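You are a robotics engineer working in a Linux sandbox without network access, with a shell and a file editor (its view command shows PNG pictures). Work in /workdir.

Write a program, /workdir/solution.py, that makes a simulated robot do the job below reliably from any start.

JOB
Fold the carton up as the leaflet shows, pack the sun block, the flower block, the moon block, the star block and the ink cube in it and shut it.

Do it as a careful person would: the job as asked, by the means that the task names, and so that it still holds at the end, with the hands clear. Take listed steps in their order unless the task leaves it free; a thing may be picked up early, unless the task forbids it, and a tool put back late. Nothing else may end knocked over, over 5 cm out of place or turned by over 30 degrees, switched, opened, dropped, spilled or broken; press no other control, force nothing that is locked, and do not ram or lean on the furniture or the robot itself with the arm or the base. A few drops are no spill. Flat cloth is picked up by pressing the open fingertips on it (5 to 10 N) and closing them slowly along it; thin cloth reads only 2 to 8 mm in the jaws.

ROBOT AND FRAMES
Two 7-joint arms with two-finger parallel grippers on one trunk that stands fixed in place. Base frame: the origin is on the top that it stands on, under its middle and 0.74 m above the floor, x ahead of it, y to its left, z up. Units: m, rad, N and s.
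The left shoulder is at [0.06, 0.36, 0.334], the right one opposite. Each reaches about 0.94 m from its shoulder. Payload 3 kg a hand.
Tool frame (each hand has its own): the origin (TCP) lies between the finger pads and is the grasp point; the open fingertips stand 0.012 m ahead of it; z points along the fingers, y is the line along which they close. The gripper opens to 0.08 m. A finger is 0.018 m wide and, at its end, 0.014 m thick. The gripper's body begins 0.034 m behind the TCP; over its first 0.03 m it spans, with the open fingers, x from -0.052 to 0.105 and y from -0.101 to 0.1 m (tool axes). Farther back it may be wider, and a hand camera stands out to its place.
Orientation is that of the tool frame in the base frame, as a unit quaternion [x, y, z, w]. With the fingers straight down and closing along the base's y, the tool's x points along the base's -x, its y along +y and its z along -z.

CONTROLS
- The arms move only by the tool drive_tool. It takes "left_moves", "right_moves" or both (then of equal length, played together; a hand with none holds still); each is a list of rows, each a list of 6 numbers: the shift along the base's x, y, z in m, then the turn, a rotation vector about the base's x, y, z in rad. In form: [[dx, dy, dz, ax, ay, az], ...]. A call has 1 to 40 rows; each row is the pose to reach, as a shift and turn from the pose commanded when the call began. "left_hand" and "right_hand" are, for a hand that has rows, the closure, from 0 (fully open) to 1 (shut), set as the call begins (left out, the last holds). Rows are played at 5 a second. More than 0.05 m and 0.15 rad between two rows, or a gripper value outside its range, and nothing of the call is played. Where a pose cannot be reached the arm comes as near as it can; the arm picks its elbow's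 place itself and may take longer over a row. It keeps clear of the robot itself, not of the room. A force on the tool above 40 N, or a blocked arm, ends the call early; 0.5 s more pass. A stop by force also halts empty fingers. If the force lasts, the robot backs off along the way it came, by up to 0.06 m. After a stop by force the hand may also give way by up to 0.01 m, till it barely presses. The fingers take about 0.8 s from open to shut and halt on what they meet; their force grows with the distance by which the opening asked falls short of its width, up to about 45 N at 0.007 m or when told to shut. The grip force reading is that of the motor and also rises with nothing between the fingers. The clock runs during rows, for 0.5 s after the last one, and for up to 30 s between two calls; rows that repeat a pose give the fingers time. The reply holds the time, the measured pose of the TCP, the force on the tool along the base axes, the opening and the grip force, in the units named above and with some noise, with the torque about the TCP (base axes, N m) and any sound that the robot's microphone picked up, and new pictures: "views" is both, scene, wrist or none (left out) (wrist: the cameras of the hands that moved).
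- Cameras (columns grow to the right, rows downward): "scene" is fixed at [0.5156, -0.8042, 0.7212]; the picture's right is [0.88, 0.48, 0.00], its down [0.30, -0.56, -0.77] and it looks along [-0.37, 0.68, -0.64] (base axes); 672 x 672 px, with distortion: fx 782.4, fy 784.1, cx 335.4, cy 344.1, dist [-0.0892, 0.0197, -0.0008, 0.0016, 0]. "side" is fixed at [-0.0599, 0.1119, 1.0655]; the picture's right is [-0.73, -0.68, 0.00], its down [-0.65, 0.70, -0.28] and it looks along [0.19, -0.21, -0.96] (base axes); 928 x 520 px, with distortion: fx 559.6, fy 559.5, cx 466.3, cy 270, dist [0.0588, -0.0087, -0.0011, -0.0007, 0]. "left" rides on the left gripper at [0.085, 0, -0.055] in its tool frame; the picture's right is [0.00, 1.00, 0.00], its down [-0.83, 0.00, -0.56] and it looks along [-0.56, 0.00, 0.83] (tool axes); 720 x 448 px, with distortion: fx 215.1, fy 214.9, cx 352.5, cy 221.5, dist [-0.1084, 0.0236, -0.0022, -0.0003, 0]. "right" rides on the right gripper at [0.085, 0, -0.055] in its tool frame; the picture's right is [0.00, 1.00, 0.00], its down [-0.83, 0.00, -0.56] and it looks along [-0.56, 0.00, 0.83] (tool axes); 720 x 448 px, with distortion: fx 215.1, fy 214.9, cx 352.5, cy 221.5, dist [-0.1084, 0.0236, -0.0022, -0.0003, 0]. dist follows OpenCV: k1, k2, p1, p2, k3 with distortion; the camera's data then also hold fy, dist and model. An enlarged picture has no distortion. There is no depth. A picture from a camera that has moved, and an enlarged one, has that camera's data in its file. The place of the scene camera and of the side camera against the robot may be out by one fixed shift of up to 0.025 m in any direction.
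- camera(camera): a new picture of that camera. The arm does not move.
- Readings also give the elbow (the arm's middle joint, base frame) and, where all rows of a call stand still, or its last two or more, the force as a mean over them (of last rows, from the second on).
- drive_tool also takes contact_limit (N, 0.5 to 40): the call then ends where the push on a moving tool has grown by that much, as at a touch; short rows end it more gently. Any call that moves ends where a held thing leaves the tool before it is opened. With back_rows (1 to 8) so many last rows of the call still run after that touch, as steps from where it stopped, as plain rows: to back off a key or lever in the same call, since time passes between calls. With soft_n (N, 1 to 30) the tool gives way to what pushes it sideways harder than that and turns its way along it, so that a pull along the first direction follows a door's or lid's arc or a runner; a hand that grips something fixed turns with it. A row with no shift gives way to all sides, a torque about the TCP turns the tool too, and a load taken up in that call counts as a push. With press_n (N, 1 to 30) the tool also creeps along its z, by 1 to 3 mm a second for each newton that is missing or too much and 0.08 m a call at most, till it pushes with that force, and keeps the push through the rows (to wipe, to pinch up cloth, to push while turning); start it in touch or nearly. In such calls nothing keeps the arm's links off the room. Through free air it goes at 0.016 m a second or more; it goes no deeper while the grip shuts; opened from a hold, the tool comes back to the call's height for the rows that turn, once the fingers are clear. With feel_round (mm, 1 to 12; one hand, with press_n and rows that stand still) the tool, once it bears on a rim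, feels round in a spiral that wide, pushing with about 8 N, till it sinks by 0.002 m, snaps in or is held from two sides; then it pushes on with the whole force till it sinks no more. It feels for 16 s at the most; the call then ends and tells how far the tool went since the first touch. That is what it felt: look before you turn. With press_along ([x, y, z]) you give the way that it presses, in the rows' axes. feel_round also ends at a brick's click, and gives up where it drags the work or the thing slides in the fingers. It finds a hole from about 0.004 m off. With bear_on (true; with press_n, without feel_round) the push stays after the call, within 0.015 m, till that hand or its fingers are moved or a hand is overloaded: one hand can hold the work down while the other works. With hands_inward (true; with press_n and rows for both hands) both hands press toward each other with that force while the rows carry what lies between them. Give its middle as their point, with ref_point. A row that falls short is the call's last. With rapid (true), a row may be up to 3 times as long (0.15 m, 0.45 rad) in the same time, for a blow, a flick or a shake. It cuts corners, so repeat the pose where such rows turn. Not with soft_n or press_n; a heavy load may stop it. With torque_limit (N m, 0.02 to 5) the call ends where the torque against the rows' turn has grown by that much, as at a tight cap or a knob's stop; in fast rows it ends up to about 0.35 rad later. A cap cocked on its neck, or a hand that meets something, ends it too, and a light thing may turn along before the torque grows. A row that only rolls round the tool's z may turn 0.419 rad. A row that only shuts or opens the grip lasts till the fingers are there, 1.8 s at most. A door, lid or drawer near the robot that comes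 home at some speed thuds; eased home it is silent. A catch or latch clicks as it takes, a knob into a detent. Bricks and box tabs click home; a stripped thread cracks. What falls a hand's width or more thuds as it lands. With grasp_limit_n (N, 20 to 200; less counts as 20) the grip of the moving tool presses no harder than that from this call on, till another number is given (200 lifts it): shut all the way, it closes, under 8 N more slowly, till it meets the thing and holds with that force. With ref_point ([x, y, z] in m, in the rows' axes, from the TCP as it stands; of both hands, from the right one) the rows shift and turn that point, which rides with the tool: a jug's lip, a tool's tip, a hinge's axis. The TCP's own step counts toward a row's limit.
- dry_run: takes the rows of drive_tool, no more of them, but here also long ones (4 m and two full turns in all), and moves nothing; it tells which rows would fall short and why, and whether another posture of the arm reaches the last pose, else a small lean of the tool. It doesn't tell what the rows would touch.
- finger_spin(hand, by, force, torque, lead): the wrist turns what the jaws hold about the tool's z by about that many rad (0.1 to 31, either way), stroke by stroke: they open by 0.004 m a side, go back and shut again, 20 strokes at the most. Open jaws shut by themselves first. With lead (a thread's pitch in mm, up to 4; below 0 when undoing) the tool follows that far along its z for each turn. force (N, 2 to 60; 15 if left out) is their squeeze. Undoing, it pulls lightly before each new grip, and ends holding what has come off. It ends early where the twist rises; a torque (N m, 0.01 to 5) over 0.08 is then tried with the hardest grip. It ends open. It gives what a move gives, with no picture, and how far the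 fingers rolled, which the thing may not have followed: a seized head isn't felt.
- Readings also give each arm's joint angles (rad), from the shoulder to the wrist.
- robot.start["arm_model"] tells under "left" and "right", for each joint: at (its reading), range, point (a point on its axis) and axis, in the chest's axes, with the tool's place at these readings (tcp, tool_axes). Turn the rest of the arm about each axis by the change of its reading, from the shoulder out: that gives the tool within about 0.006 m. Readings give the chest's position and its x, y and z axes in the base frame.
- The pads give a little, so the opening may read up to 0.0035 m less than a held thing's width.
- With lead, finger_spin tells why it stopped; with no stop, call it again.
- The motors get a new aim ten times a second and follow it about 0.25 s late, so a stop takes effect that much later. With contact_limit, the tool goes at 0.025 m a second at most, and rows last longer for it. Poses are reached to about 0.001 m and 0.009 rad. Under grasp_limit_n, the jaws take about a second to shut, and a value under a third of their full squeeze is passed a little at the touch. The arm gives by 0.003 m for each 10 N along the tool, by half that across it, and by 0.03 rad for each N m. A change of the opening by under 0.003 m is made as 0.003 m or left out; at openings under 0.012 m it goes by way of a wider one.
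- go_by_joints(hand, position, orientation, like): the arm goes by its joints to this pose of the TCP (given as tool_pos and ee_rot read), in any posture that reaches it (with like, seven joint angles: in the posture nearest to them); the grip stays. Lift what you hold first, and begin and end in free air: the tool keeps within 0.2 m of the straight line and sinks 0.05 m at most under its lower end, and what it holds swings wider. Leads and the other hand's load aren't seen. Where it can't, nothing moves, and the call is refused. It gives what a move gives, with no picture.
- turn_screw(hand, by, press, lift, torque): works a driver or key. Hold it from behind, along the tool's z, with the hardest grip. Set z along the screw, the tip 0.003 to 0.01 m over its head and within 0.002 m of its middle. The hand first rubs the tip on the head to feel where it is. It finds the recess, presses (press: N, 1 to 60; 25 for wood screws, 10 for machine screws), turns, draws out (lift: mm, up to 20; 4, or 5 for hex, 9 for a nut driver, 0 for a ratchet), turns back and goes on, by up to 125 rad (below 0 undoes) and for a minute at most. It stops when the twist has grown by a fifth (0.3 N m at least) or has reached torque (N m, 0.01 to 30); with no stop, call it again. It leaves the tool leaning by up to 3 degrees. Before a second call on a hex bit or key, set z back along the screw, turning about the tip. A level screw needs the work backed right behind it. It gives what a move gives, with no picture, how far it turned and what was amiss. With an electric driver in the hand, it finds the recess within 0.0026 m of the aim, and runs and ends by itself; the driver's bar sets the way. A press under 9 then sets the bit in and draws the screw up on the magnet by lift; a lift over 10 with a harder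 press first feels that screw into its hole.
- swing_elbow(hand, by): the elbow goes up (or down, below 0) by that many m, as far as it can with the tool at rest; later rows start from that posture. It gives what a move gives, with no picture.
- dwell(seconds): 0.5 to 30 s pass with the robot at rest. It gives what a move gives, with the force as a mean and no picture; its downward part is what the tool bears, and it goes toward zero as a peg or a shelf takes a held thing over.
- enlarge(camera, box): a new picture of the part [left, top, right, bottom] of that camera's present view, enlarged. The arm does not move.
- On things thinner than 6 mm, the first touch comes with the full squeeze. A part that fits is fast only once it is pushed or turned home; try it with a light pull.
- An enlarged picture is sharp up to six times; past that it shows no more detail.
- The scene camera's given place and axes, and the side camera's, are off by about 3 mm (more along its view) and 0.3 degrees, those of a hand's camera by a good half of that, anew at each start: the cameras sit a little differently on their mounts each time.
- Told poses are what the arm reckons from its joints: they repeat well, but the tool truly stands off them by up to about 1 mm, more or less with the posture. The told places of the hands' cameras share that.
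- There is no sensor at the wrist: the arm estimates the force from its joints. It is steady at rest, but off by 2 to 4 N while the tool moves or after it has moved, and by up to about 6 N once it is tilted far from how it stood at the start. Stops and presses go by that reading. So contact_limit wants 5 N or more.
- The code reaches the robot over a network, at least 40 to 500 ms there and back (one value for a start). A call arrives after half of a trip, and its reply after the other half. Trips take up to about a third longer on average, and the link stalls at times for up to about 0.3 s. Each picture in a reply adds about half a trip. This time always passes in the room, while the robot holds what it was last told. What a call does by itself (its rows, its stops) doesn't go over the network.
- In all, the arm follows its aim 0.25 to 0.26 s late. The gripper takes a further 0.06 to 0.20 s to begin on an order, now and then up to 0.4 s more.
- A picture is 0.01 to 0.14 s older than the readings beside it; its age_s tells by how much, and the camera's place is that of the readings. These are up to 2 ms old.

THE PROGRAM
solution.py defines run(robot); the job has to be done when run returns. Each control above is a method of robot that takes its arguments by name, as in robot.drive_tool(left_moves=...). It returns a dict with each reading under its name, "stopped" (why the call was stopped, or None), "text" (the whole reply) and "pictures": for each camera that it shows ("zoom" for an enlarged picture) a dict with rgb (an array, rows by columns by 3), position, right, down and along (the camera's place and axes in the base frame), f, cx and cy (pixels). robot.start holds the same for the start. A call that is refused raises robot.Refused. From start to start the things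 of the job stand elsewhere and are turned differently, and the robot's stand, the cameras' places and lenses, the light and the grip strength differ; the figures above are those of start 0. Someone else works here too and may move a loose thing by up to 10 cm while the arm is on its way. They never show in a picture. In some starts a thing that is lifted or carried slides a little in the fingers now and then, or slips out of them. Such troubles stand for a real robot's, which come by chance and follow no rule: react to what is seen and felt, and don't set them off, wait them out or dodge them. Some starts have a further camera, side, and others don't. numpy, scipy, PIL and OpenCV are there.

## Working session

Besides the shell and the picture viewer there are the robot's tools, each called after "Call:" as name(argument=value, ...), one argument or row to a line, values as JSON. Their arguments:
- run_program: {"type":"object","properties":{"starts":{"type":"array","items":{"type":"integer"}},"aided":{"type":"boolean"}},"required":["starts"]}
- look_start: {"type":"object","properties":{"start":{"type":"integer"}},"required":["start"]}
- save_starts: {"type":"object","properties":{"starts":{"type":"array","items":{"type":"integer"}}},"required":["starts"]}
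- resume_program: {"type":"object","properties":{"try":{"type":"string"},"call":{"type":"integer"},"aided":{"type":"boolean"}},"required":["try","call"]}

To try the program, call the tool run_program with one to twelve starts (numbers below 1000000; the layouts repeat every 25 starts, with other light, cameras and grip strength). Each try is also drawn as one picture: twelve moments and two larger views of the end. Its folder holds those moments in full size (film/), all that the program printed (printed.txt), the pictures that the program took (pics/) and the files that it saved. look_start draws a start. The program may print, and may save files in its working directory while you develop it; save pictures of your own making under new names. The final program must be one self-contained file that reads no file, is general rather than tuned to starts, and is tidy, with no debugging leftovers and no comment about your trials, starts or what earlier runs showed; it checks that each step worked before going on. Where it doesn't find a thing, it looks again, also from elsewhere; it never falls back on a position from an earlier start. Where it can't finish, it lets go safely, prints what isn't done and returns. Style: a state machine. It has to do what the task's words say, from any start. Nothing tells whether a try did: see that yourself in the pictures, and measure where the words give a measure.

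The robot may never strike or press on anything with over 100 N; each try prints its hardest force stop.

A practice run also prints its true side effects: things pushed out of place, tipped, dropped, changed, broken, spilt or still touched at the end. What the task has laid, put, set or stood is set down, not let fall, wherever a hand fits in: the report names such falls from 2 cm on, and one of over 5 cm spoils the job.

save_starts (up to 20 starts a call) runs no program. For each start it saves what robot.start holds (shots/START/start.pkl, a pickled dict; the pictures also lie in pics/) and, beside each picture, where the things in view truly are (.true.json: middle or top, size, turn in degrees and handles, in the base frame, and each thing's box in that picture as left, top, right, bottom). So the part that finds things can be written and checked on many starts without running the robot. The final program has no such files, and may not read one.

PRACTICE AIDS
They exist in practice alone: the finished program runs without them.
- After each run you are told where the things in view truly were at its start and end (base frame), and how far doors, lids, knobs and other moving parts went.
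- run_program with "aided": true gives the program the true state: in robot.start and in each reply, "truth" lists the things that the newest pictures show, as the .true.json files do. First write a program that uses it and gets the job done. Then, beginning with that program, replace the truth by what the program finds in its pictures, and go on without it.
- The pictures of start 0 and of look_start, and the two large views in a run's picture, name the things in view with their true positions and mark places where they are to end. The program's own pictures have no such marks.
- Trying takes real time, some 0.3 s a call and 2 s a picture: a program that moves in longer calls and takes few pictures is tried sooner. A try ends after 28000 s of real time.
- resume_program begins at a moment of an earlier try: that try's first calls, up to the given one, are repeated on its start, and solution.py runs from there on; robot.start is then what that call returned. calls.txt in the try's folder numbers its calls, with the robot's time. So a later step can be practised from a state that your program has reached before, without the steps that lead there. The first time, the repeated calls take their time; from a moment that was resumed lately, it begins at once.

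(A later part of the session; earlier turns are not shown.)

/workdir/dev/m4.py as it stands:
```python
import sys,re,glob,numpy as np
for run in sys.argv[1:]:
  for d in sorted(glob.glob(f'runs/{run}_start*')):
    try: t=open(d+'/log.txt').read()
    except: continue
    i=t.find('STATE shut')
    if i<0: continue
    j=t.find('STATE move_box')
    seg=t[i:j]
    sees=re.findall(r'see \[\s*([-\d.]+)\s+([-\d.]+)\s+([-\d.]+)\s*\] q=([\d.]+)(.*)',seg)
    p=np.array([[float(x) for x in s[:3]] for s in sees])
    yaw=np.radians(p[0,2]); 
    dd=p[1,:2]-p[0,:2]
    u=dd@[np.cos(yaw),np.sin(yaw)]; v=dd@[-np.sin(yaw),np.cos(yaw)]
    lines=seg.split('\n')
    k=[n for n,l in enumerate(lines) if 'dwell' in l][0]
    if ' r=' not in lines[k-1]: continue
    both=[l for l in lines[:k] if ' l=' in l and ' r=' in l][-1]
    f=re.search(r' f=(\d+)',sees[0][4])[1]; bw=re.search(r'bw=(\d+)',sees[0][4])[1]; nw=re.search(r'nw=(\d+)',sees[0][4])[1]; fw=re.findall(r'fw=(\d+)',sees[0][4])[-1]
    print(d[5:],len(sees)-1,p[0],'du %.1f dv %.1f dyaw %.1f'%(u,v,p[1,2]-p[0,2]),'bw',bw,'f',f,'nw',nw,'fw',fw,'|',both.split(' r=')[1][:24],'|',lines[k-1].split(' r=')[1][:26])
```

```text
truly, at the end (base frame, m): carton middle [0.191, -0.084, 0.002], turned -165.0 degrees; sun block middle [0.198, -0.12, 0.013], turned -76.0 degrees; carton inside top [0.192, -0.085, 0.003], turned -165.0 degrees; flower block middle [0.217, -0.079, 0.013], turned -75.0 degrees; moon block middle [0.163, -0.093, 0.013], turned 14.0 degrees; star block middle [0.207, -0.042, 0.013], turned 15.0 degrees; ink cube middle [0.154, -0.058, 0.013], turned -76.0 degrees; box folding leaflet middle [0.485, -0.201, 0.133], turned -79.0 degrees; fabric ink pad middle [0.506, -0.622, 0.015], turned -84.0 degrees; folded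 yellow t-shirt middle [0.163, -0.635, 0.031], turned -89.0 degrees; folded yellow t-shirt middle [0.173, -0.631, 0.01], turned -91.0 degrees; green tray middle [0.508, -0.66, 0.008], turned -87.0 degrees; fabric stamp middle [0.51, -0.7, 0.035], turned -90.0 degrees; carton left lid wing middle [0.266, -0.068, 0.033], turned to 93.4 degrees (shut 90.0, open 0.0); carton left back ear middle [0.261, -0.136, 0.026], turned to 89.4 degrees (shut 90.0, open 0.0); carton left side middle [0.27, -0.062, 0.026], turned to 89.7 degrees (shut 90.0, open 0.0)
truly, parts that move: carton left lid wing turns from 90 (shut) to 0 (open) degrees: 0 at the start, 0 to 156.9 on the way, 93.4 at the end; carton left back ear turns from 90 (shut) to 0 (open) degrees: 0 at the start, -1 to 142.9 on the way, 89.4 at the end; carton left side turns from 90 (shut) to 0 (open) degrees: -0 at the start, -0 to 135.1 on the way, 89.7 at the end; carton lid turns from 90 (shut) to 0 (open) degrees: 0 at the start, -1.7 to 91.7 on the way, 91.6 at the end; carton lid flap turns from 90 (shut) to 0 (open) degrees: 0 at the start, 0 to 115.3 on the way, 87.9 at the end; carton right lid wing turns from 90 (shut) to 0 (open) degrees: 0 at the start, 0 to 149.3 on the way, 88.7 at the end; carton left front ear turns from 90 (shut) to 0 (open) degrees: -0 at the start, -1 to 141.7 on the way, 89.6 at the end; carton wall top turns from 90 (shut) to 0 (open) degrees: -0 at the start, -0.3 to 98.2 on the way, 89.1 at the end

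start 600: the program ran to its end; ended at 972 s after 416 calls; force stops 0; side effects: none; picture: runs/122_start600/film.png
truly, at the start (base frame, m): carton middle [0.136, -0.174, 0.002], turned 165.0 degrees; sun block middle [0.053, 0.096, 0.014], turned -85.0 degrees; carton inside top [0.136, -0.175, 0.003], turned 165.0 degrees; flower block middle [0.114, 0.101, 0.014], turned -85.0 degrees; moon block middle [0.236, 0.111, 0.014], turned -85.0 degrees; star block middle [0.296, 0.116, 0.014], turned -85.0 degrees; ink cube middle [0.175, 0.106, 0.014], turned -85.0 degrees; yellow t-shirt middle [0.481, 0.299, 0.036], its own corners (two of the hem, then the upper outer ends) [[0.402, 0.295, 0.005], [0.474, 0.303, 0.005], [0.53, 0.201, 0.005], [0.426, 0.376, 0.005]], the middle of its top edge [0.565, 0.276, 0.009], 20% lying open; blue basket middle [0.478, 0.29, 0.04], turned -90.0 degrees; box folding leaflet middle [0.461, -0.238, 0.133], turned -96.0 degrees
truly, at the end (base frame, m): carton middle [0.195, -0.078, 0.002], turned -167.0 degrees; sun block middle [0.205, -0.116, 0.013], turned -77.0 degrees; carton inside top [0.196, -0.08, 0.003], turned -167.0 degrees; flower block middle [0.224, -0.074, 0.013], turned -77.0 degrees; moon block middle [0.17, -0.086, 0.013], turned 12.0 degrees; star block middle [0.216, -0.04, 0.013], turned 12.0 degrees; ink cube middle [0.161, -0.05, 0.013], turned -77.0 degrees; box folding leaflet middle [0.465, -0.236, 0.133], turned -96.0 degrees; fabric ink pad middle [0.506, -0.622, 0.015], turned -84.0 degrees; folded yellow t-shirt middle [0.163, -0.635, 0.031], turned -89.0 degrees; folded yellow t-shirt middle [0.173, -0.631, 0.01], turned -91.0 degrees; green tray middle [0.508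, -0.66, 0.008], turned -87.0 degrees; fabric stamp middle [0.51, -0.7, 0.035], turned -90.0 degrees; carton left lid wing middle [0.271, -0.065, 0.033], turned to 92.7 degrees (shut 90.0, open 0.0); carton left back ear middle [0.264, -0.133, 0.026], turned to 89.4 degrees (shut 90.0, open 0.0); carton left side middle [0.275, -0.06, 0.026], turned to 89.7 degrees (shut 90.0, open 0.0)
truly, parts that move: carton left front ear turns from 90 (shut) to 0 (open) degrees: -0 at the start, -0.6 to 140.8 on the way, 89.6 at the end; carton left lid wing turns from 90 (shut) to 0 (open) degrees: 0 at the start, 0 to 155.8 on the way, 92.7 at the end; carton inner wall turns from 90 (shut) to 0 (open) degrees: 0 at the start, 0 to 107.6 on the way, 90.3 at the end; carton wall top turns from 90 (shut) to 0 (open) degrees: -0 at the start, -0.2 to 97.4 on the way, 88.9 at the end; carton front wall turns from 90 (shut) to 0 (open) degrees: -0 at the start, -0 to 90.6 on the way, 89.4 at the end; carton right front ear turns from 90 (shut) to 0 (open) degrees: -0 at the start, -0 to 150.4 on the way, 89.6 at the end; carton left back ear turns from 90 (shut) to 0 (open) degrees: 0 at the start, -0.6 to 143.2 on the way, 89.4 at the end; carton lid flap turns from 90 (shut) to 0 (open) degrees: 0 at the start, 0 to 116.1 on the way, 87.4 at the end
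```

```bash
cd /workdir; python3 dev/m4.py 122 | cut -c1-160; ./sm 122 | cut -c1-330; grep -H "passed its limit" runs/122_*/log.txt | cut -c1-200
```

```text
122_start600 1 [281.8 -57.8 195.3] du 4.5 dv -4.7 dyaw -1.8 bw 32 f 68 nw 92 fw 96 | 313,-94,71 F=0,-2,10 op= | 313,-94,65 F=-1,-1,8 op=44
122_start603 1 [279.5 -50.2 195.7] du 6.9 dv -3.0 dyaw -1.8 bw 29 f 67 nw 92 fw 96 | 312,-86,70 F=-1,-2,9 op= | 311,-86,65 F=1,0,6 op=44
122_start607 1 [279.5 -51.5 195.9] du 6.7 dv -3.3 dyaw -2.1 bw 30 f 66 nw 90 fw 97 | 312,-87,70 F=0,-1,13 op= | 311,-87,65 F=1,0,9 op=44
122_start614 1 [277.8 -51.8 196. ] du 6.7 dv -3.3 dyaw -1.9 bw 26 f 66 nw 92 fw 96 | 310,-88,70 F=-0,-2,8 op= | 310,-87,66 F=1,-1,5 op=44
122_start615 1 [278.  -54.8 195.8] du 3.2 dv -4.0 dyaw -1.9 bw 28 f 67 nw 94 fw 96 | 310,-91,70 F=-0,-2,12 op | 309,-90,65 F=-2,-2,8 op=44
122_start616 1 [278.8 -50.2 196.3] du 6.6 dv -4.4 dyaw -1.7 bw 26 f 69 nw 90 fw 96 | 312,-86,70 F=-1,-2,10 op | 311,-86,65 F=2,0,6 op=43
122_start617 1 [278.2 -47.2 195.4] du 8.4 dv -4.1 dyaw -1.6 bw 30 f 67 nw 91 fw 96 | 310,-84,70 F=2,-2,10 op= | 310,-83,65 F=2,-1,7 op=44
122_start620 1 [277.8 -50.2 196.4] du 8.1 dv -2.8 dyaw -1.0 bw 28 f 65 nw 92 fw 96 | 310,-87,70 F=1,-2,8 op=4 | 310,-86,66 F=2,-0,6 op=44
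122_start622 1 [280.2 -52.  195. ] du 6.6 dv -4.0 dyaw -1.1 bw 30 f 69 nw 91 fw 96 | 312,-88,70 F=-1,-1,11 op | 311,-88,65 F=-1,0,8 op=44
122_start623 1 [283.2 -50.8 194.3] du 7.0 dv -3.8 dyaw -1.4 bw 32 f 68 nw 92 fw 96 | 314,-88,70 F=3,-4,10 op= | 314,-87,65 F=2,-1,5 op=44
== 122_start600 16:38-17:04 417 calls; surve1 leafl2 tray2 blank2 sides2 ears5 front2 wings3 back3 flap2 pack6 shut2 box2 tray2 leafl2 
== 122_start601 16:38-17:05 429 calls; surve1 tray2 blank6 sides2 ears5 front2 wings3 back3 flap2 pack6 shut2 box2 tray2 leafl1 
== 122_start603 16:37-17:03 421 calls; surve1 leafl2 tray2 blank2 sides2 ears5 front2 wings3 back3 flap2 pack6 shut2 box2 tray2 leafl2 
== 122_start607 16:37-17:05 429 calls; surve1 leafl2 tray2 blank3 sides2 ears5 front2 wings3 back3 flap2 pack6 shut2 box2 tray2 leafl2 
== 122_start614 16:37-17:03 417 calls; surve1 leafl2 tray2 blank2 sides2 ears5 front2 wings3 back3 flap2 pack6 shut2 box2 tray2 leafl2 
== 122_start615 16:37-17:06 465 calls; surve1 leafl2 tray2 blank7 sides2 ears5 front2 wings3 back3 flap2 pack6 shut2 box2 tray2 leafl2 
== 122_start616 16:38-17:05 455 calls; surve1 leafl2 tray2 blank5 sides2 ears5 front2 wings3 back3 flap2 pack6 shut2 box2 tray2 leafl2 
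== 122_start617 16:37-17:05 424 calls; surve1 leafl2 tray2 blank3 sides2 ears5 front2 wings3 back3 flap2 pack6 shut2 box2 tray2 leafl2 
== 122_start620 16:37-17:06 446 calls; surve1 leafl2 tray2 blank4 sides2 ears5 front2 wings3 back3 flap2 pack6 shut2 box2 tray2 leafl2 
== 122_start622 16:37-17:05 444 calls; surve1 leafl2 tray2 blank5 sides2 ears5 front2 wings3 back3 flap2 pack6 shut2 box2 tray2 leafl2 
== 122_start623 16:37-17:05 435 calls; surve1 leafl2 tray2 blank4 sides2 ears5 front2 wings3 back3 flap2 pack6 shut2 box2 tray2 leafl2 
== 122_start624 16:38-17:05 407 calls; surve1 tray2 blank3 sides2 ears5 front2 wings3 back3 flap2 pack6 shut2 box2 tray2 leafl1 
runs/122_start607/log.txt:#218 drive l=120,-146,12 F=-0,2,1 op=16 r=386,-145,12 F=0,1,2 op=16 STOP stopped in row 11 (right hand): the force on the tool passed its limit at 40 N (the readings are from
runs/122_start617/log.txt:#58 drive l=106,-139,12 F=-1,-1,2 op=48 r=398,-140,12 F=0,1,3 op=48 STOP stopped in row 12 (right hand): the force on the tool passed its limit at 40 N (the readings are from
```

```bash
cd /workdir; cat src/b_view.py; sed -n '110,$p' src/c_model.py
```

```text
# ---------------------------------------------------------------- pictures

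class View:
    """A picture and the camera that took it."""

    FINGERTIPS = 0.27   # slope, in the camera's axes, below which the hand is in the picture

    def __init__(self, picture, flip=np.eye(3), shift=np.zeros(3)):
        self.rgb = picture["rgb"]
        self.focal = np.array([picture["f"], picture.get("fy", picture["f"])])
        self.centre = np.array([picture["cx"], picture["cy"]]) - 0.5
        self.distortion = picture.get("dist", np.zeros(5))
        self.axes = flip @ np.array([picture[key] for key in ("right", "down", "along")]).T
        self.position = flip @ picture["position"] * 1000 + self.axes @ shift

    def project(self, points):
        """Pixels of points; those behind the camera or far to its side land outside the picture."""
        seen = (np.asarray(points, float) - self.position) @ self.axes
        depth = np.maximum(seen[..., 2], 0.35 * np.hypot(seen[..., 0], seen[..., 1]) + 1e-6)
        x, y = seen[..., 0] / depth, seen[..., 1] / depth
        k1, k2, p1, p2, k3 = self.distortion
        r2 = x * x + y * y
        gain = 1 + r2 * (k1 + r2 * (k2 + r2 * k3))
        bent = np.stack([x * gain + 2 * p1 * x * y + p2 * (r2 + 2 * x * x),
                         y * gain + 2 * p2 * x * y + p1 * (r2 + 2 * y * y)], -1)
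        return bent * self.focal + self.centre


def mount_error(view, pose, opening):
    """How far a hand's camera sits from its told place, in its own axes, judged by the dark finger pads in its picture."""
    width, tip, heel = 9.2, 8.9, -5.7
    rim = np.array([(width, z, 1, 0) for z in np.linspace(heel + 1, tip - 1, 10)]
                   + [(y, z, 0, np.sign(z)) for y in np.linspace(2, width - 1, 6) for z in (tip, heel)])
    inside, outside = (np.array([[9.3, side * (opening / 2 + y), z] for side in (1, -1) for y, z in rim[:, :2] + by * rim[:, 2:]])
                       @ pose.axes.T + pose.position for by in (-0.6, 0.6))
    light = blurred(np.log(view.rgb.mean(2) + 4), 0.7)

    def contrast(shift):
        dark, bright = (sampled(light, view.project(points - view.axes @ shift)) for points in (inside, outside))
        return np.clip(bright - dark, -0.1, 0.8).sum()

    tries = np.mgrid[-5:6, -5:6, -6:7:2].reshape(3, -1).T
    return climbed(contrast, max(tries, key=contrast), np.diag([0.5, 0.5, 1.0]), 3)


# Points on the edges of a thing, in its own axes. `along` runs along the edge, with the yellower side on its right.
# The columns of `weights` tell how much a point counts as a step in yellowness, as any edge, and as cut flutes.
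Marks = namedtuple("Marks", "points along weights")


def marks_along(corners, weights, spacing=5.0):
    points, along = [], []
    for start, end in zip(np.array(corners[:-1], float), np.array(corners[1:], float)):
        count = max(1, round(np.linalg.norm(end - start) / spacing))
        points += [start + (end - start) * (index + 0.5) / count for index in range(count)]
        along += [(end - start) / np.linalg.norm(end - start)] * count
    return Marks(np.array(points), np.array(along), np.tile(weights, (len(points), 1)))


def blurred(image, sigma):
    return cv2.GaussianBlur(image, (0, 0), sigma)


def disc(size):
    return cv2.getStructuringElement(cv2.MORPH_ELLIPSE, (size, size))


def sampled(image, pixels):
    """The values of an image between its pixels; beyond its rim they are those of the rim."""
    pixels = np.clip(pixels, 0, np.array(image.shape[1::-1]) - 1.001)
    (column, row), (x, y) = pixels.astype(int).T, (pixels % 1).T.reshape(2, -1, *[1] * (image.ndim - 2))
    return ((1 - y) * ((1 - x) * image[row, column] + x * image[row, column + 1])
            + y * ((1 - x) * image[row + 1, column] + x * image[row + 1, column + 1]))


def climbed(score, values, steps, halvings=2):
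    """Goes uphill by the given steps, and then by smaller ones."""
    values = np.array(values, float)
    best = score(values)
    for size in 0.5 ** np.arange(halvings + 1):
        moved = True
        while moved:
            moved = False
            for step in np.r_[steps, -steps] * size:
                new = score(values + step)
                if new > best:
                    values, best, moved = values + step, new, True
    return values


class Plan:
    """A picture redrawn as from straight above, with a pixel to the mm at some height, and the edges in it.

    Card is told from the table by its yellowness, log(green / blue), which shadows and the light's colour hardly change.
    With `darken_red`, the pink rubber of a block stands out against wood.
    """

    def __init__(self, view, around, height=0.0, contrast=1.0, darken_red=0.0):
        self.eye, self.height, self.corner = view.position, height, np.zeros(2)
        bounds = self.pixels(around)
        self.corner = np.floor(bounds.min(0))
        columns, rows = np.ceil(bounds.max(0) - self.corner).astype(int)
        x, y = np.meshgrid(np.arange(columns) + self.corner[0], np.arange(rows) + self.corner[1])
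        source = view.project(np.dstack([x, y, np.full_like(x, height)])).astype(np.float32)
        colour = np.log(cv2.remap(view.rgb.astype(np.float32), source, None, cv2.INTER_LINEAR) + 4)
        limit = np.minimum(view.rgb.shape[1::-1], [np.inf, view.centre[1] + view.FINGERTIPS * view.focal[1]]) - 1
        self.seen = cv2.erode(((source > 0) & (source < limit)).all(2).astype(np.uint8), disc(9), borderValue=0)
        self.red, self.yellow = colour[..., 0] - colour[..., 1], colour[..., 1] - colour[..., 2]
        self.light = colour.mean(2) - darken_red * self.red
        self.edges = self._edges(contrast)

    def _edges(self, contrast):
        def slopes(image):
            return np.array([cv2.Sobel(image, -1, 1, 0), cv2.Sobel(image, -1, 0, 1)]) / 8

        # A step in yellowness counts less again if it is far greater than the one sought.
        step = slopes(blurred(self.yellow, 1.2)) / (0.012 * contrast)
        step /= np.hypot(np.hypot(*step), 1) * (1 + (np.hypot(*step) / 4) ** 2)
        edge = slopes(blurred(self.light, 0.8)) / (0.03 * contrast)
        x, y = edge / np.hypot(np.hypot(*edge), 1)

        # Flutes are the only edges whose brightness changes along them as well as across.
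        dx, dy = slopes(self.light)
        xx, xy, yy = (blurred(product, 1.3) for product in (dx * dx, dx * dy, dy * dy))
        weaker, stronger = ((xx + yy + sign * np.hypot(xx - yy, 2 * xy)) / 2 for sign in (-1, 1))
        flutes = np.sqrt(np.maximum(weaker - 0.03 * stronger, 0))
        flutes = flutes / (flutes + 0.08)
        return np.dstack([*step, x * x - y * y, 2 * x * y, 3 * (flutes - blurred(flutes, 6))]) * self.seen[..., None]

    def _scale(self, points):
        return (self.eye[2] - self.height) / np.maximum(self.eye[2] - points[..., 2:], 20)

    def pixels(self, points):
        return self.eye[:2] + (points[..., :2] - self.eye[:2]) * self._scale(points) - self.corner

    def _probes(self, marks, place):
        """Where marks fall in the plan, and the pattern of edges that each stands for."""
        points = place.point(marks.points)
        pixels = self.pixels(points)
        along = (self.pixels(points + marks.along @ place.axes.T) - pixels) / self._scale(points)
        length = np.linalg.norm(along, axis=1) + 1e-6
        x, y = along[:, 1] / length, -along[:, 0] / length
        step, edge, dark = marks.weights.T * np.minimum(length, 1)
        pattern = np.c_[step * x, step * y, edge * (x * x - y * y), edge * 2 * x * y, dark]
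        return pixels.astype(np.float32), pattern.astype(np.float32), self._scale(points)

    def support(self, marks, place):
        """How well the picture bears out each mark, and how well it would at best."""
        pixels, pattern, _ = self._probes(marks, place)
        found = sampled(self.edges, pixels)
        return (found * pattern).sum(1), np.linalg.norm(pattern, axis=1) * sampled(self.seen, pixels)

    def score(self, marks, place):
        found, best = self.support(marks, place)
        return found.sum() - 0.1 * best.sum()

    def quality(self, marks, place):
        found, best = self.support(marks, place)
        return found.sum() / max(best.sum(), 0.6 * np.linalg.norm(marks.weights, axis=1).sum())

    def search(self, marks, guess, reach, swing, step=4.0):
        """The place that suits the marks best within `reach` (one value, or x and y) and `swing` degrees of a guess."""
        few = Marks(*(part[::1 + len(marks.points) // 160] for part in marks))
        coarse = np.pad(blurred(self.edges, 0.55 * step), ((1, 1), (1, 1), (0, 0)))
        rows, columns = coarse.shape[:2]
        shifts = [np.arange(-(span // step), span // step + 1, dtype=np.float32) * step for span in np.broadcast_to(reach, 2)]
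        lever = np.linalg.norm(few.points[:, :2], axis=1).mean()
        tried = []
        for yaw in guess.yaw + np.linspace(-swing, swing, 1 + 2 * int(np.radians(swing) * lever / step + 1)):
            pixels, pattern, scale = self._probes(few, guess._replace(yaw=yaw))
            column, row = (np.clip(pixels[:, [axis]] + scale * shifts[axis] + 1.5, 0, size - 1).astype(np.int32)
                           for axis, size in enumerate((columns, rows)))
            found = coarse.reshape(rows * columns, -1).take(row[:, :, None] * columns + column[:, None, :], axis=0)
            scores = (found.reshape(len(pixels), -1, found.shape[-1]) @ pattern[:, :, None]).sum(0).reshape(found.shape[1:3])
            j, i = np.unravel_index(scores.argmax(), scores.shape)
            tried.append((scores.max(), Place(guess.x + shifts[0][i], guess.y + shifts[1][j], yaw)))
        return max((self.refine(marks, place, step / 2) for _, place in sorted(tried)[-5:]), key=lambda place: self.score(marks, place))

    def refine(self, marks, place, step=1.0):
        lever = np.radians(np.linalg.norm(marks.points[:, :2], axis=1).mean())
        return Place(*climbed(lambda values: self.score(marks, Place(*values)), place, np.diag([step, step, step / lever])))



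        # A mark is hidden where the line of sight to it passes through another panel.
        near = (points + sight - origins[:, None]) @ axes
        far = (eye - origins[:, None]) @ axes
        share = near[..., 2:] / (near[..., 2:] - far[..., 2:])
        others = np.where(np.arange(len(axes))[:, None] == self.owner, -2, np.arange(len(axes))[:, None])
        hidden = (self._panel_at(near + share * (far - near)) == others) & (share[..., 0] > 0) & (share[..., 0] < 1)
        shown = ~hidden.any(0) & (np.abs(weights).sum(1) > 0.05)
        shown &= np.array([only is None or name in only for name in self.PANELS])[self.owner]
        return Marks(points[shown], along[shown], weights[shown])

    def find(self, plan, hinges=(), reach=110, swing=20):
        """Fits the place and the named folds to a plan, and returns the quality of the fit.

        The fine place rests on the firm panels alone, since the others spring back by unknown angles.
        """
        def marks(only=None, **changed):
            return self.marks(self.place.local(plan.eye), self.angle | changed, only)

        def score(name, angle):
            return plan.score(marks(**{name: angle}), self.place) - 0.02 * abs(angle - expected[name])

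        expected, firm = dict(self.angle), ["base"]
        for name in self.HINGES:
            if name in RIM and self.latched or self.PANELS[name].parent in firm and abs(expected[name]) < 5 and name not in hinges:
                firm.append(name)
        self.place = plan.search(marks(), self.place, reach, swing)
        self.place = plan.search(marks(firm), self.place, 6, 2, 2.0)
        if "lid" in hinges:
            self.angle = max((self.angle | {"back wall": back, "lid": lid} for back in range(29, 90, 4) for lid in range(0, 97, 4)),
                             key=lambda angle: plan.score(marks(**angle), self.place))
        for name in sorted(hinges, key=self.HINGES.index):
            step = 1.0 if name in ("back wall", "lid") else 2.5
            best = max(np.arange(0, 125, step), key=lambda angle: score(name, angle))
            self.angle[name] = climbed(lambda values: score(name, values[0]), [best], np.array([[step / 2]]), 1)[0]
        return plan.quality(marks(), self.place)

    def latch(self):
        self.latched = True
        self.angle.update(RIM)

    def flap_crease(self):
        back, lid = self.angle["back wall"], self.angle["back wall"] + self.angle["lid"]
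        return np.array([0, BACK_HINGE + WALL * cos(back) + LID * cos(lid), 1.5 + WALL * sin(back) + LID * sin(lid)])


def block_of(place, u, v, z):
    """The corners of a cuboid of a thing, given by the ranges of its three axes."""
    return place.point([[a, b, c] for a in u for b in v for c in z])


def outline(length, width, height, weights, spacing=5.0):
    return marks_along([(u * length / 2, v * width / 2, height) for u, v in ((1, 1), (-1, 1), (-1, -1), (1, -1), (1, 1))], weights, spacing)


def table_end(plan):
    """The x at which one sharp step in brightness runs right across a plan; infinite if the table goes on."""
    step = np.abs(np.median((plan.light[:, :-6] - plan.light[:, 6:]) * plan.seen[:, 3:-3], axis=0))
    step[:int(200 - plan.corner[0])] = 0
    return plan.corner[0] + step.argmax() + 3 if step.max() > 0.8 else np.inf


TRAY_MARKS = outline(*TRAY, (1, 0, 0))
LEAFLET_MARKS = marks_along([(up * sin(LEAFLET_LEAN), side * LEAFLET_WIDTH / 2, up * cos(LEAFLET_LEAN))
                             for up, side in ((200, 1), (0, 1), (0, -1), (200, -1))], (1, 0.3, 0))


BLOCKS = ("sun block", "flower block", "moon block", "star block", "ink cube")
BLOCK, BLOCK_HEIGHT = 30.0, 20.0
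BLOCK_TOP = BLOCK_HEIGHT + 3.5      # on the tray or in the box


def icon(name, yaw):
    """The picture on top of a block, 1 where it is printed, with a pixel to the mm."""
    size = 41 if name == "ink cube" else 29
    y, x = (np.mgrid[:3 * size, :3 * size] + 0.5) / 3 - size / 2
    radius, angle = np.hypot(x, y), np.degrees(np.arctan2(y, x)) - yaw

    def folded(count):
        part = wrapped(angle, 360 / count)
        return radius * cos(part), np.abs(radius * sin(part))

    along, across = folded({"sun block": 10, "moon block": 1, "ink cube": 4}.get(name, 5))
    printed = {"sun block": (radius < 5.5) | (np.abs(along - 9.4) < 2.2) & (across < 0.9),
               "flower block": (np.hypot(along - 6.7, across) < 4.3) & (radius > 3.3) | (radius < 2.2),
               "moon block": (radius < 11) & (np.hypot(along - 5.2, across) > 9.3),
               "star block": across < (11.7 - along) * 0.35,
               "ink cube": along < 15.5}[name]
    return blurred(cv2.resize(printed.astype(np.float32), (size, size), interpolation=cv2.INTER_AREA), 0.7)


def find_blocks(plan):
    """The blocks that stand upright in a plan, by name."""
    matches = []
    red = cv2.morphologyEx(plan.red - plan.yellow, cv2.MORPH_CLOSE, disc(11))
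    for name, period in zip(BLOCKS, (36, 72, 360, 72, 90)):
        image = red if name == "ink cube" else -plan.light - plan.yellow
        window = disc(len(icon(name, 0))).astype(np.float32)
        window /= window.sum()
        spread = np.sqrt(np.maximum(cv2.filter2D(image ** 2, -1, window) - cv2.filter2D(image, -1, window) ** 2, 0.18 ** 2))
        match = np.zeros_like(image)
        for yaw in np.arange(0, period, 9):
            pattern = icon(name, yaw) - (icon(name, yaw) * window).sum()
            match = np.maximum(match, cv2.filter2D(image, -1, pattern * window) / np.sqrt((pattern ** 2 * window).sum()) / spread)
        _, best, _, spot = cv2.minMaxLoc(match * plan.seen)
        matches.append((best, name, Place(*(spot + plan.corner), 0)))
    found = {}
    for best, name, spot in sorted(matches, reverse=True):
        if best > 0.8 and not any(spot.near(other, 20, 181) for other in found.values()):
            rim = outline(BLOCK, BLOCK, plan.height, (0.7 if name == "ink cube" else -0.3, 1, 0), 3)
            found[name] = plan.search(rim, spot, 1, 45, 1.0)
    return found


def find_tumbled(view, box, u, v, others):
    """The best match, as quality and place, for a block that lies upside down or on a side within ranges of the box's axes."""
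    plan = Plan(view, block_of(box, u, v, (BLOCK_TOP,)), BLOCK_TOP, darken_red=2)
    middle = Place(*box.point((np.mean(u), np.mean(v), 0))[:2], box.yaw)
    row, column = np.indices(plan.seen.shape)
    spots = np.dstack([column + plan.corner[0], row + plan.corner[1], 0 * row])
    free = (np.abs(middle.local(spots)) <= [np.ptp(u) / 2, np.ptp(v) / 2, 0]).all(2)
    for other in others:
        free &= np.abs(other.local(spots)).max(2) > BLOCK / 2 + 3
    plan.edges *= free[..., None]
    matches = []
    for depth, height in ((BLOCK, BLOCK_HEIGHT), (BLOCK_HEIGHT, BLOCK)):
        rim = outline(BLOCK, depth, height + CARD / 2, (0, 1, 0), 2.5)
        place = plan.search(rim, middle, np.divide(free.shape[::-1], 2), 90, 2.0)
        matches.append((plan.support(rim, place)[0].mean(), place))
    return max(matches)


def room_to_grip(place, others):
    """The least gap between other blocks and a block with open fingers at its two sides."""
    gaps = [100.0]
    for other in others:
        u, v, _ = np.abs(place.local([other.x, other.y, 0]))
        half = BLOCK / 2 * (abs(sin(other.yaw - place.yaw)) + abs(cos(other.yaw - place.yaw)))
        gaps.append(max(u - BLOCK / 2, v - 38) - half)
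    return min(gaps)


def pick_lean(block, box):
    """The wrist leans toward its camera, unless that would bring the camera down on the box."""
    return 12 if box.local([block.x, block.y, 0])[1] < -215 else 0


def turned_for_grip(block, others):
    """The block's place with the one of its four yaws that suits the right hand best.

    Far from the robot the fingers rather close across the tray, which keeps the hand's body off what stands behind it.
    """
    best = 270 if block.x < 210 else 180
    turns = [block._replace(yaw=azimuth + wrapped(block.yaw - azimuth, 90)) for azimuth in (180, 270)]
    return max(turns, key=lambda place: min(room_to_grip(place, others), 2) - abs(place.yaw - best) / 45)
```

```bash
cd /workdir; cat src/c2_eyes.py; cat dev/x4.py; cat mk
```

```text
class Eyes:
    """Brings a camera over a thing and finds it; where that fails, it looks again from elsewhere and more widely."""

    DETOURS = {50: (30, -60, 20), 100: (40, 20, 70)}

    def __init__(self, arms, carton):
        self.arms = arms
        self.carton = carton

    def _stand(self, hand, pose, posture=None):
        aim = self.arms.aim[hand]
        if np.linalg.norm(aim.position - pose.position) > 15 or np.trace(aim.axes.T @ pose.axes) < 2.99:
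            self.arms.rise(hand)
            self.arms.swing(hand, pose, posture)

    def _viewpoints(self, hand, pose, posture=None):
        """Stops at a viewpoint and then at others near it; yields how much farther to search from each."""
        self._stand(hand, pose, posture)
        yield 0
        for wider, detour in self.DETOURS.items():
            self.arms.move(hand, Pose(pose.position + detour, pose.axes))
            yield wider

    def survey(self):
        """Finds the flat blank, mirrors the scene if its lid lies toward the left arm, and returns how far the table reaches."""
        arms, carton = self.arms, self.carton
        arms.go(**{hand: [Pose(np.array([x, pose.position[1], 400]), pose.axes) for x in (pose.position[0], 470)]
                   for hand, pose in arms.aim.items()})
        arms.calibrate()
        arms.swing("right", upright(350, -480, 400, 170))
        marks = carton.marks(500 * UP, carton.angle)
        for wider in self._viewpoints("left", Pose(np.array([250.0, 0, 400]), down(180, 20, 0))):
            found, ends = [], []
            for side in (-1, 1):
                area = block_of(Place(190, side * 190, 0), (-230 - wider, 230 + wider), (-320 - wider, 320 + wider), (0,))
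                plan = Plan(arms.picture("left", area), area)
                place = plan.search(marks, Place(190, side * 130, 0), (150 + wider, 160 + wider), 180, 7.0)
                found.append((plan.quality(marks, place), place))
                ends.append(table_end(plan))
            quality, carton.place = max(found)
            if quality > 0.15:
                break
        if cos(carton.place.yaw) > 0:
            arms.swing("left", upright(350, 480, 400, 170))
            arms.mirror()
            carton.place = Place(carton.place.x, -carton.place.y, 180 - carton.place.yaw)
        return max(ends)

    def leaflet(self):
        """Where the leaflet's foot is, or None if it does not stand ahead of the robot."""
        self.arms.rest("right")
        for wider in self._viewpoints("left", upright(440, -130, 420, 180)):
            area = block_of(Place(440, -130, 0), (-220 - wider, 300), (-480 - wider, 480 + wider), (0,))
            plan = Plan(self.arms.picture("left"), area, contrast=4)
            place = plan.search(LEAFLET_MARKS, Place(380, -130, 0), (130 + wider, 200 + wider), 25, 6.0)
            if plan.quality(LEAFLET_MARKS, place) > 0.35:
                return place
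        return None

    def tray(self):
        """Where the tray is, and the blocks on it."""
        self.arms.rest("left")
        for wider in self._viewpoints("right", upright(200, 130, 200, 270)):
            area = block_of(Place(180, 160, 0), (-230 - wider, 230 + wider), (-130 - wider, 130 + wider), (0,))
            view = self.arms.picture("right", area)
            plan = Plan(view, area, contrast=4)
            place = plan.search(TRAY_MARKS, Place(180, 160, 0), 90 + wider, 25)
            if plan.quality(TRAY_MARKS, place) > 0.36:
                return place, find_blocks(Plan(view, area, BLOCK_TOP))
        raise Trouble("the tray is not to be seen")

    def _fit(self, view, area, hinges, reach):
        """Fits the carton to a view, and leaves it as it was if the fit is poor."""
        carton = self.carton
        place, angle = carton.place, dict(carton.angle)
        if carton.find(Plan(view, area), hinges, reach) > 0.19:
            return True
        carton.place, carton.angle = place, angle
        return False

    def look(self, hinges=(), hand="left"):
        """Finds the carton and the angles of the named folds."""
        carton = self.carton
        for _ in range(3):
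            guess = carton.place
            span = (-80 if carton.latched else -180, 80 if carton.angle["lid"] > 75 else 300)
            if hand == "left":
                self.arms.rest("right")
                x, y, _ = guess.point((0, np.mean(span), 0))
                pose = Pose(np.array([np.clip(x + 25, 240, 330), max(y, -150), 260]), down(180, 20, 0))
            else:
                pose = guess.tool((-15, 50, 260), 0)
            for wider in self._viewpoints(hand, pose):
                area = block_of(guess, (-155 - wider, 155 + wider), (span[0] - wider, span[1] + wider), (0, 50))
                if self._fit(self.arms.picture(hand, area), area, hinges, 60 + wider):
                    break
            else:
                raise Trouble("the carton is not to be seen")
            if carton.place.near(guess, 30, 10):
                return

    def box_stayed(self):
        """Tells whether the open box is still where it was, by a look past the block in the right hand."""
        box = self.carton.place
        area = block_of(box, (-130, 130), (-120, 100), (0, 50))
        plan = Plan(self.arms.picture("right", area), area)
        return plan.search(self.carton.marks(box.local(plan.eye), self.carton.angle), box, 40, 8).near(box, 12, 5)

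    def packed(self, lifted):
        """Finds the open box, and returns the blocks in it by name, placed in its own axes.

        Only blocks that have been lifted are sought; one of them may have slipped and no longer show its picture.
        """
        self.arms.rise("right", 75)
        if np.linalg.norm(self.carton.place.local(self.arms.aim["right"].position)[:2]) > 150:
            self.look((), "right")
        guess = self.carton.place
        area = block_of(guess, (-110, 110), (-100, 100), (0, 50))
        self.arms.go(right=guess.tool((0, 45, 170), 90))
        view = self.arms.picture("right", area)
        if not (self._fit(view, area, (), 20) and self.carton.place.near(guess, 15, 6)):
            self.look((), "right")
            raise Trouble("the box has moved")
        box = self.carton.place
        inside = {name: block for name, block in find_blocks(Plan(view, area, BLOCK_TOP)).items()
                  if name in lifted and (np.abs(box.local([block.x, block.y, 0])) < [SIDE_HINGE, BACK_HINGE, 1]).all()}
        for name in lifted:
            if name not in inside:
                quality, block = find_tumbled(view, box, (-79, 79), (-74, 66), inside.values())
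                if quality > 0.63:
                    inside[name] = block
        return {name: Place(*box.local([block.x, block.y, 0])[:2], block.yaw - box.yaw) for name, block in inside.items()}

    def block(self, name, lifted):
        """Finds a block and leaves the open right hand over it; the place that it returns is turned as the hand is."""
        arms, box, tumbled = self.arms, self.carton.place, []
        for wider in self._viewpoints("right", upright(200, 170, 200, 270), "pick"):
            area = block_of(Place(190, 200, 0), (-210 - wider, 210 + wider), (-110 - 2 * wider, 110 + wider), (0, 25))
            view = arms.picture("right", area)
            blocks = find_blocks(Plan(view, area, BLOCK_TOP))
            if name in blocks:
                break
            if name in lifted:
                tumbled.append(find_tumbled(view, box, (-110, 130), (-240, -74), blocks.values()))
        else:
            quality, blocks[name] = max(tumbled, default=(0, None))
            if quality < 0.5:
                raise Trouble(f"the {name} is not to be seen")
        wall = [Place(*box.point((u, BLOCK / 2 - FRONT_HINGE, 0))[:2], box.yaw) for u in range(-70, 71, 20)]
        block = turned_for_grip(blocks.pop(name), [*blocks.values(), *wall])
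        arms.go(right=block.tool((0, 0, 70), 0, pick_lean(block, box)), opening={"right": 48})
        area = block_of(block, (-50, 50), (-50, 50), (0, 25))
        close = find_blocks(Plan(arms.picture("right", area), area, BLOCK_TOP)).get(name, block)
        return close._replace(yaw=block.yaw + wrapped(close.yaw - block.yaw, 90))


_n=[0]; _fetch=Hands.fetch; _stay=Eyes.box_stayed; _block=Eyes.block
_V=[-150,-83,-68,None,-76,-60]
def _seed(arms): return int(abs(arms.robot.start['right_tool_pos'][0])*1e4)
def _fetch2(self,block,spot):
    arms=self.arms; _n[0]+=1; s=_seed(arms); go=arms.go
    if _n[0] not in (1+s%3,4+s//3%3): return _fetch(self,block,spot)
    def g(left=None,right=None,**kw):
        if kw.get('step')!=24: return go(left,right,**kw)
        v=_V[(s//9+_n[0])%6]
        if v==-150: go(right=[right[0],self.at((spot[0],v,38),90,12)],**kw)
        else: go(right=right[:-1]+[self.at((spot[0],spot[1] if v is None else v,76),90,12)],**kw)
        arms.jaws('right',44); arms.wait(1); print('  DROP',v); raise Trouble('forced')
    arms.go=g
    try: _fetch(self,block,spot)
    finally: arms.go=go
Hands.fetch=_fetch2
def _stay2(self):
    r=_stay(self); print('  stayed',r); return r and _n[0]!=7
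Eyes.box_stayed=_stay2
#!/bin/bash
# mk [run call] : practice build
cd /workdir
if [ -n "$1" ]; then R="('$(ls -d /workdir/runs/$1*)/tape.pkl',$2)"; else R=None; fi
(cat src/a_base.py src/b_view.py src/c_model.py src/c2_eyes.py src/d_steps.py src/e_job.py; echo "_RESUME=$R"; cat src/z_dev.py) > solution.py
python3 -m py_compile solution.py && echo ok $R
```

```bash
cd /workdir; ./mk; cat dev/x4.py >> solution.py; python3 -m py_compile solution.py
```

```text
ok None
```

Call:
run_program(
  starts=[702,704,705,706,708,709,710,711,712,713,718,701],
  aided=true,
)

```text
start 702: the program ran to its end; ended at 1130 s after 506 calls; force stops 0; side effects: none; picture: runs/123_start702/film.png
truly, at the start (base frame, m): carton middle [0.129, -0.153, 0.002], turned -179.0 degrees; sun block middle [0.042, 0.113, 0.014], turned -88.0 degrees; carton inside top [0.129, -0.154, 0.003], turned -179.0 degrees; flower block middle [0.103, 0.115, 0.014], turned -88.0 degrees; moon block middle [0.225, 0.12, 0.014], turned -88.0 degrees; star block middle [0.286, 0.122, 0.014], turned -88.0 degrees; ink cube middle [0.164, 0.118, 0.014], turned -88.0 degrees; box folding leaflet middle [0.473, -0.155, 0.133], turned -84.0 degrees; yellow t-shirt middle [0.481, 0.299, 0.036], its own corners (two of the hem, then the upper outer ends) [[0.402, 0.295, 0.005], [0.474, 0.303, 0.005], [0.53, 0.201, 0.005], [0.426, 0.376, 0.005]], the middle of its top edge [0.565, 0.276, 0.009], 20% lying open; blue basket middle [0.478, 0.29, 0.04], turned -90.0 degrees; carton left front ear middle [0.233, -0.053, 0.002], turned to -0.0 degrees (shut 90.0, open 0.0); carton left side middle [0.235, -0.15, 0.002], turned to -0.0 degrees (shut 90.0, open 0.0)
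truly, at the end (base frame, m): carton middle [0.193, -0.079, 0.002], turned -166.0 degrees; sun block middle [0.201, -0.115, 0.013], turned -77.0 degrees; carton inside top [0.193, -0.081, 0.003], turned -166.0 degrees; flower block middle [0.22, -0.077, 0.018], turned -77.0 degrees; moon block middle [0.165, -0.089, 0.013], turned 14.0 degrees; star block middle [0.211, -0.038, 0.013], turned 103.0 degrees; ink cube middle [0.157, -0.053, 0.013], turned -76.0 degrees; box folding leaflet middle [0.476, -0.154, 0.133], turned -83.0 degrees; fabric ink pad middle [0.506, -0.622, 0.015], turned -84.0 degrees; folded yellow t-shirt middle [0.163, -0.635, 0.031], turned -89.0 degrees; folded yellow t-shirt middle [0.173, -0.631, 0.01], turned -91.0 degrees; green tray middle [0.508, -0.66, 0.008], turned -87.0 degrees; fabric stamp middle [0.51, -0.7, 0.035], turned -90.0 degrees; carton left lid wing middle [0.267, -0.065, 0.034], turned to 92.8 degrees (shut 90.0, open 0.0); carton left back ear middle [0.261, -0.133, 0.026], turned to 89.4 degrees (shut 90.0, open 0.0); carton left side middle [0.272, -0.06, 0.026], turned to 89.3 degrees (shut 90.0, open 0.0)
truly, parts that move: carton left front ear turns from 90 (shut) to 0 (open) degrees: -0 at the start, -1.4 to 141.5 on the way, 89.6 at the end; carton left side turns from 90 (shut) to 0 (open) degrees: -0 at the start, -0 to 135.5 on the way, 89.3 at the end; carton left lid wing turns from 90 (shut) to 0 (open) degrees: 0 at the start, 0 to 156 on the way, 92.8 at the end; carton inner wall turns from 90 (shut) to 0 (open) degrees: 0 at the start, 0 to 108.9 on the way, 89.9 at the end; carton wall top turns from 90 (shut) to 0 (open) degrees: -0 at the start, -0.2 to 97.4 on the way, 89.3 at the end; carton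 front wall turns from 90 (shut) to 0 (open) degrees: -0 at the start, -0 to 90.7 on the way, 89.4 at the end; carton lid flap turns from 90 (shut) to 0 (open) degrees: 0 at the start, 0 to 117.5 on the way, 88.3 at the end; carton lid turns from 90 (shut) to 0 (open) degrees: 0 at the start, -2.2 to 91.7 on the way, 91.1 at the end

start 704: the program ran to its end; ended at 1090 s after 491 calls; force stops 0; side effects: order tray was pushed out of place; block flower was dropped, not set down; flower block was let fall 5 cm into its place; picture: runs/123_start704/film.png
truly, at the start (base frame, m): carton middle [0.123, -0.158, 0.002], turned 151.0 degrees; sun block middle [0.071, 0.113, 0.014], turned -91.0 degrees; carton inside top [0.122, -0.16, 0.003], turned 151.0 degrees; flower block middle [0.132, 0.112, 0.014], turned -91.0 degrees; moon block middle [0.254, 0.109, 0.014], turned -91.0 degrees; star block middle [0.315, 0.107, 0.014], turned -91.0 degrees; ink cube middle [0.193, 0.11, 0.014], turned -91.0 degrees; box folding leaflet middle [0.423, -0.196, 0.133], turned -90.0 degrees; yellow t-shirt middle [0.481, 0.299, 0.036], its own corners (two of the hem, then the upper outer ends) [[0.402, 0.295, 0.005], [0.474, 0.303, 0.005], [0.53, 0.201, 0.005], [0.426, 0.376, 0.005]], the middle of its top edge [0.565, 0.276, 0.009], 20% lying open; blue basket middle [0.478, 0.29, 0.04], turned -90.0 degrees; carton left front ear middle [0.262, -0.124, 0.002], turned to -0.0 degrees (shut 90.0, open 0.0); carton left side middle [0.216, -0.209, 0.002], turned to -0.0 degrees (shut 90.0, open 0.0); carton inner wall middle [0.195, -0.025, 0.002], turned to 0.0 degrees (shut 90.0, open 0.0)
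truly, at the end (base frame, m): carton middle [0.278, -0.047, 0.002], turned -164.0 degrees; sun block middle [0.289, -0.082, 0.013], turned -74.0 degrees; carton inside top [0.279, -0.048, 0.003], turned -164.0 degrees; flower block middle [0.294, 0.002, 0.018], turned -75.0 degrees; moon block middle [0.306, -0.042, 0.013], turned 16.0 degrees; star block middle [0.253, -0.056, 0.013], turned 16.0 degrees; ink cube middle [0.234, 0.01, 0.062], turned -74.0 degrees; carton lid flap middle [0.341, -0.27, 0.104], turned to 69.1 degrees (shut 90.0, open 0.0); carton right lid wing middle [0.25, -0.231, 0.072], turned to 88.5 degrees (shut 90.0, open 0.0); fabric ink pad middle [0.506, -0.622, 0.015], turned -84.0 degrees; carton lid middle [0.326, -0.215, 0.054], turned to -0.5 degrees (shut 90.0, open 0.0); folded yellow t-shirt middle [0.163, -0.635, 0.031], turned -89.0 degrees; carton left lid wing middle [0.397, -0.189, 0.072], turned to 94.0 degrees (shut 90.0, open 0.0); folded yellow t-shirt middle [0.173, -0.631, 0.01], turned -91.0 degrees; green tray middle [0.508, -0.66, 0.008], turned -87.0 degrees; fabric stamp middle [0.51, -0.7, 0.035], turned -90.0 degrees
truly, parts that move: carton left front ear turns from 90 (shut) to 0 (open) degrees: -0 at the start, -0.9 to 140.6 on the way, 89.6 at the end; carton left side turns from 90 (shut) to 0 (open) degrees: -0 at the start, -0 to 135 on the way, 89.4 at the end; carton inner wall turns from 90 (shut) to 0 (open) degrees: 0 at the start, 0 to 106.6 on the way, 89.7 at the end; carton wall top turns from 90 (shut) to 0 (open) degrees: -0 at the start, -0.2 to 97.8 on the way, 89.5 at the end; carton front wall turns from 90 (shut) to 0 (open) degrees: -0 at the start, -0 to 90.7 on the way, 89.4 at the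 end; carton right front ear turns from 90 (shut) to 0 (open) degrees: -0 at the start, -1.2 to 153.3 on the way, 89.6 at the end; carton left lid wing turns from 90 (shut) to 0 (open) degrees: 0 at the start, 0 to 157.7 on the way, 94 at the end; carton left back ear turns from 90 (shut) to 0 (open) degrees: 0 at the start, -0.9 to 140.5 on the way, 83.2 at the end

start 705: the program ran to its end; ended at 1107 s after 482 calls; force stops 0; side effects: block moon was dropped, not set down; moon block was let fall 6 cm into its place; picture: runs/123_start705/film.png
truly, at the start (base frame, m): carton middle [0.183, -0.108, 0.002], turned -146.0 degrees; sun block middle [0.022, 0.133, 0.014], turned -85.0 degrees; carton inside top [0.184, -0.109, 0.003], turned -146.0 degrees; flower block middle [0.082, 0.139, 0.014], turned -85.0 degrees; moon block middle [0.204, 0.15, 0.014], turned -85.0 degrees; star block middle [0.264, 0.156, 0.014], turned -85.0 degrees; ink cube middle [0.143, 0.144, 0.014], turned -85.0 degrees; box folding leaflet middle [0.51, -0.05, 0.133], turned -89.0 degrees; yellow t-shirt middle [0.481, 0.35, 0.036], its own corners (two of the hem, then the upper outer ends) [[0.402, 0.345, 0.005], [0.474, 0.353, 0.005], [0.53, 0.251, 0.005], [0.426, 0.426, 0.005]], the middle of its top edge [0.565, 0.327, 0.009], 20% lying open; blue basket middle [0.478, 0.34, 0.04], turned -90.0 degrees; carton left back ear middle [0.324, -0.127, 0.002], turned to 0.0 degrees (shut 90.0, open 0.0); carton left lid wing middle [0.369, -0.212, 0.002], turned to 0.0 degrees (shut 90.0, open 0.0); carton left side middle [0.271, -0.048, 0.002], turned to -0.0 degrees (shut 90.0, open 0.0); carton back wall middle [0.237, -0.187, 0.002], turned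 to -0.0 degrees (shut 90.0, open 0.0); carton lid middle [0.288, -0.263, 0.002], turned to 0.0 degrees (shut 90.0, open 0.0); carton left front ear middle [0.216, 0.032, 0.002], turned to -0.0 degrees (shut 90.0, open 0.0)
truly, at the end (base frame, m): carton middle [0.195, -0.061, 0.002], turned -167.0 degrees; sun block middle [0.203, -0.099, 0.013], turned -77.0 degrees; carton inside top [0.195, -0.063, 0.003], turned -167.0 degrees; flower block middle [0.222, -0.055, 0.013], turned -77.0 degrees; moon block middle [0.167, -0.07, 0.013], turned 13.0 degrees; star block middle [0.213, -0.017, 0.013], turned 103.0 degrees; ink cube middle [0.159, -0.034, 0.013], turned -77.0 degrees; box folding leaflet middle [0.512, -0.05, 0.133], turned -88.0 degrees; fabric ink pad middle [0.506, -0.572, 0.015], turned -84.0 degrees; folded yellow t-shirt middle [0.163, -0.585, 0.031], turned -89.0 degrees; folded yellow t-shirt middle [0.173, -0.581, 0.01], turned -91.0 degrees; fabric stamp middle [0.51, -0.65, 0.035], turned -90.0 degrees; green tray middle [0.508, -0.61, 0.008], turned -87.0 degrees; carton left lid wing middle [0.269, -0.048, 0.035], turned to 94.1 degrees (shut 90.0, open 0.0); carton left back ear middle [0.263, -0.116, 0.026], turned to 89.4 degrees (shut 90.0, open 0.0); carton left side middle [0.275, -0.043, 0.026], turned to 89.3 degrees (shut 90.0, open 0.0)
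truly, parts that move: carton left back ear turns from 90 (shut) to 0 (open) degrees: 0 at the start, -1.6 to 140.3 on the way, 89.4 at the end; carton left lid wing turns from 90 (shut) to 0 (open) degrees: 0 at the start, 0 to 158.1 on the way, 94.1 at the end; carton left side turns from 90 (shut) to 0 (open) degrees: -0 at the start, -0 to 135.6 on the way, 89.3 at the end; carton back wall turns from 90 (shut) to 0 (open) degrees: -0 at the start, -0.8 to 90.5 on the way, 87.2 at the end; carton lid turns from 90 (shut) to 0 (open) degrees: 0 at the start, -2.3 to 90.8 on the way, 90.5 at the end; carton left front ear turns from 90 (shut) to 0 (open) degrees: -0 at the start, -1.5 to 141.9 on the way, 89.6 at the end; carton lid flap turns from 90 (shut) to 0 (open) degrees: 0 at the start, 0 to 117.2 on the way, 88.8 at the end; carton front wall turns from 90 (shut) to 0 (open) degrees: -0 at the start, -0 to 90.6 on the way, 89.4 at the end

start 706: the program ran to its end; ended at 1187 s after 543 calls; force stops 0; side effects: order tray was pushed out of place; picture: runs/123_start706/film.png
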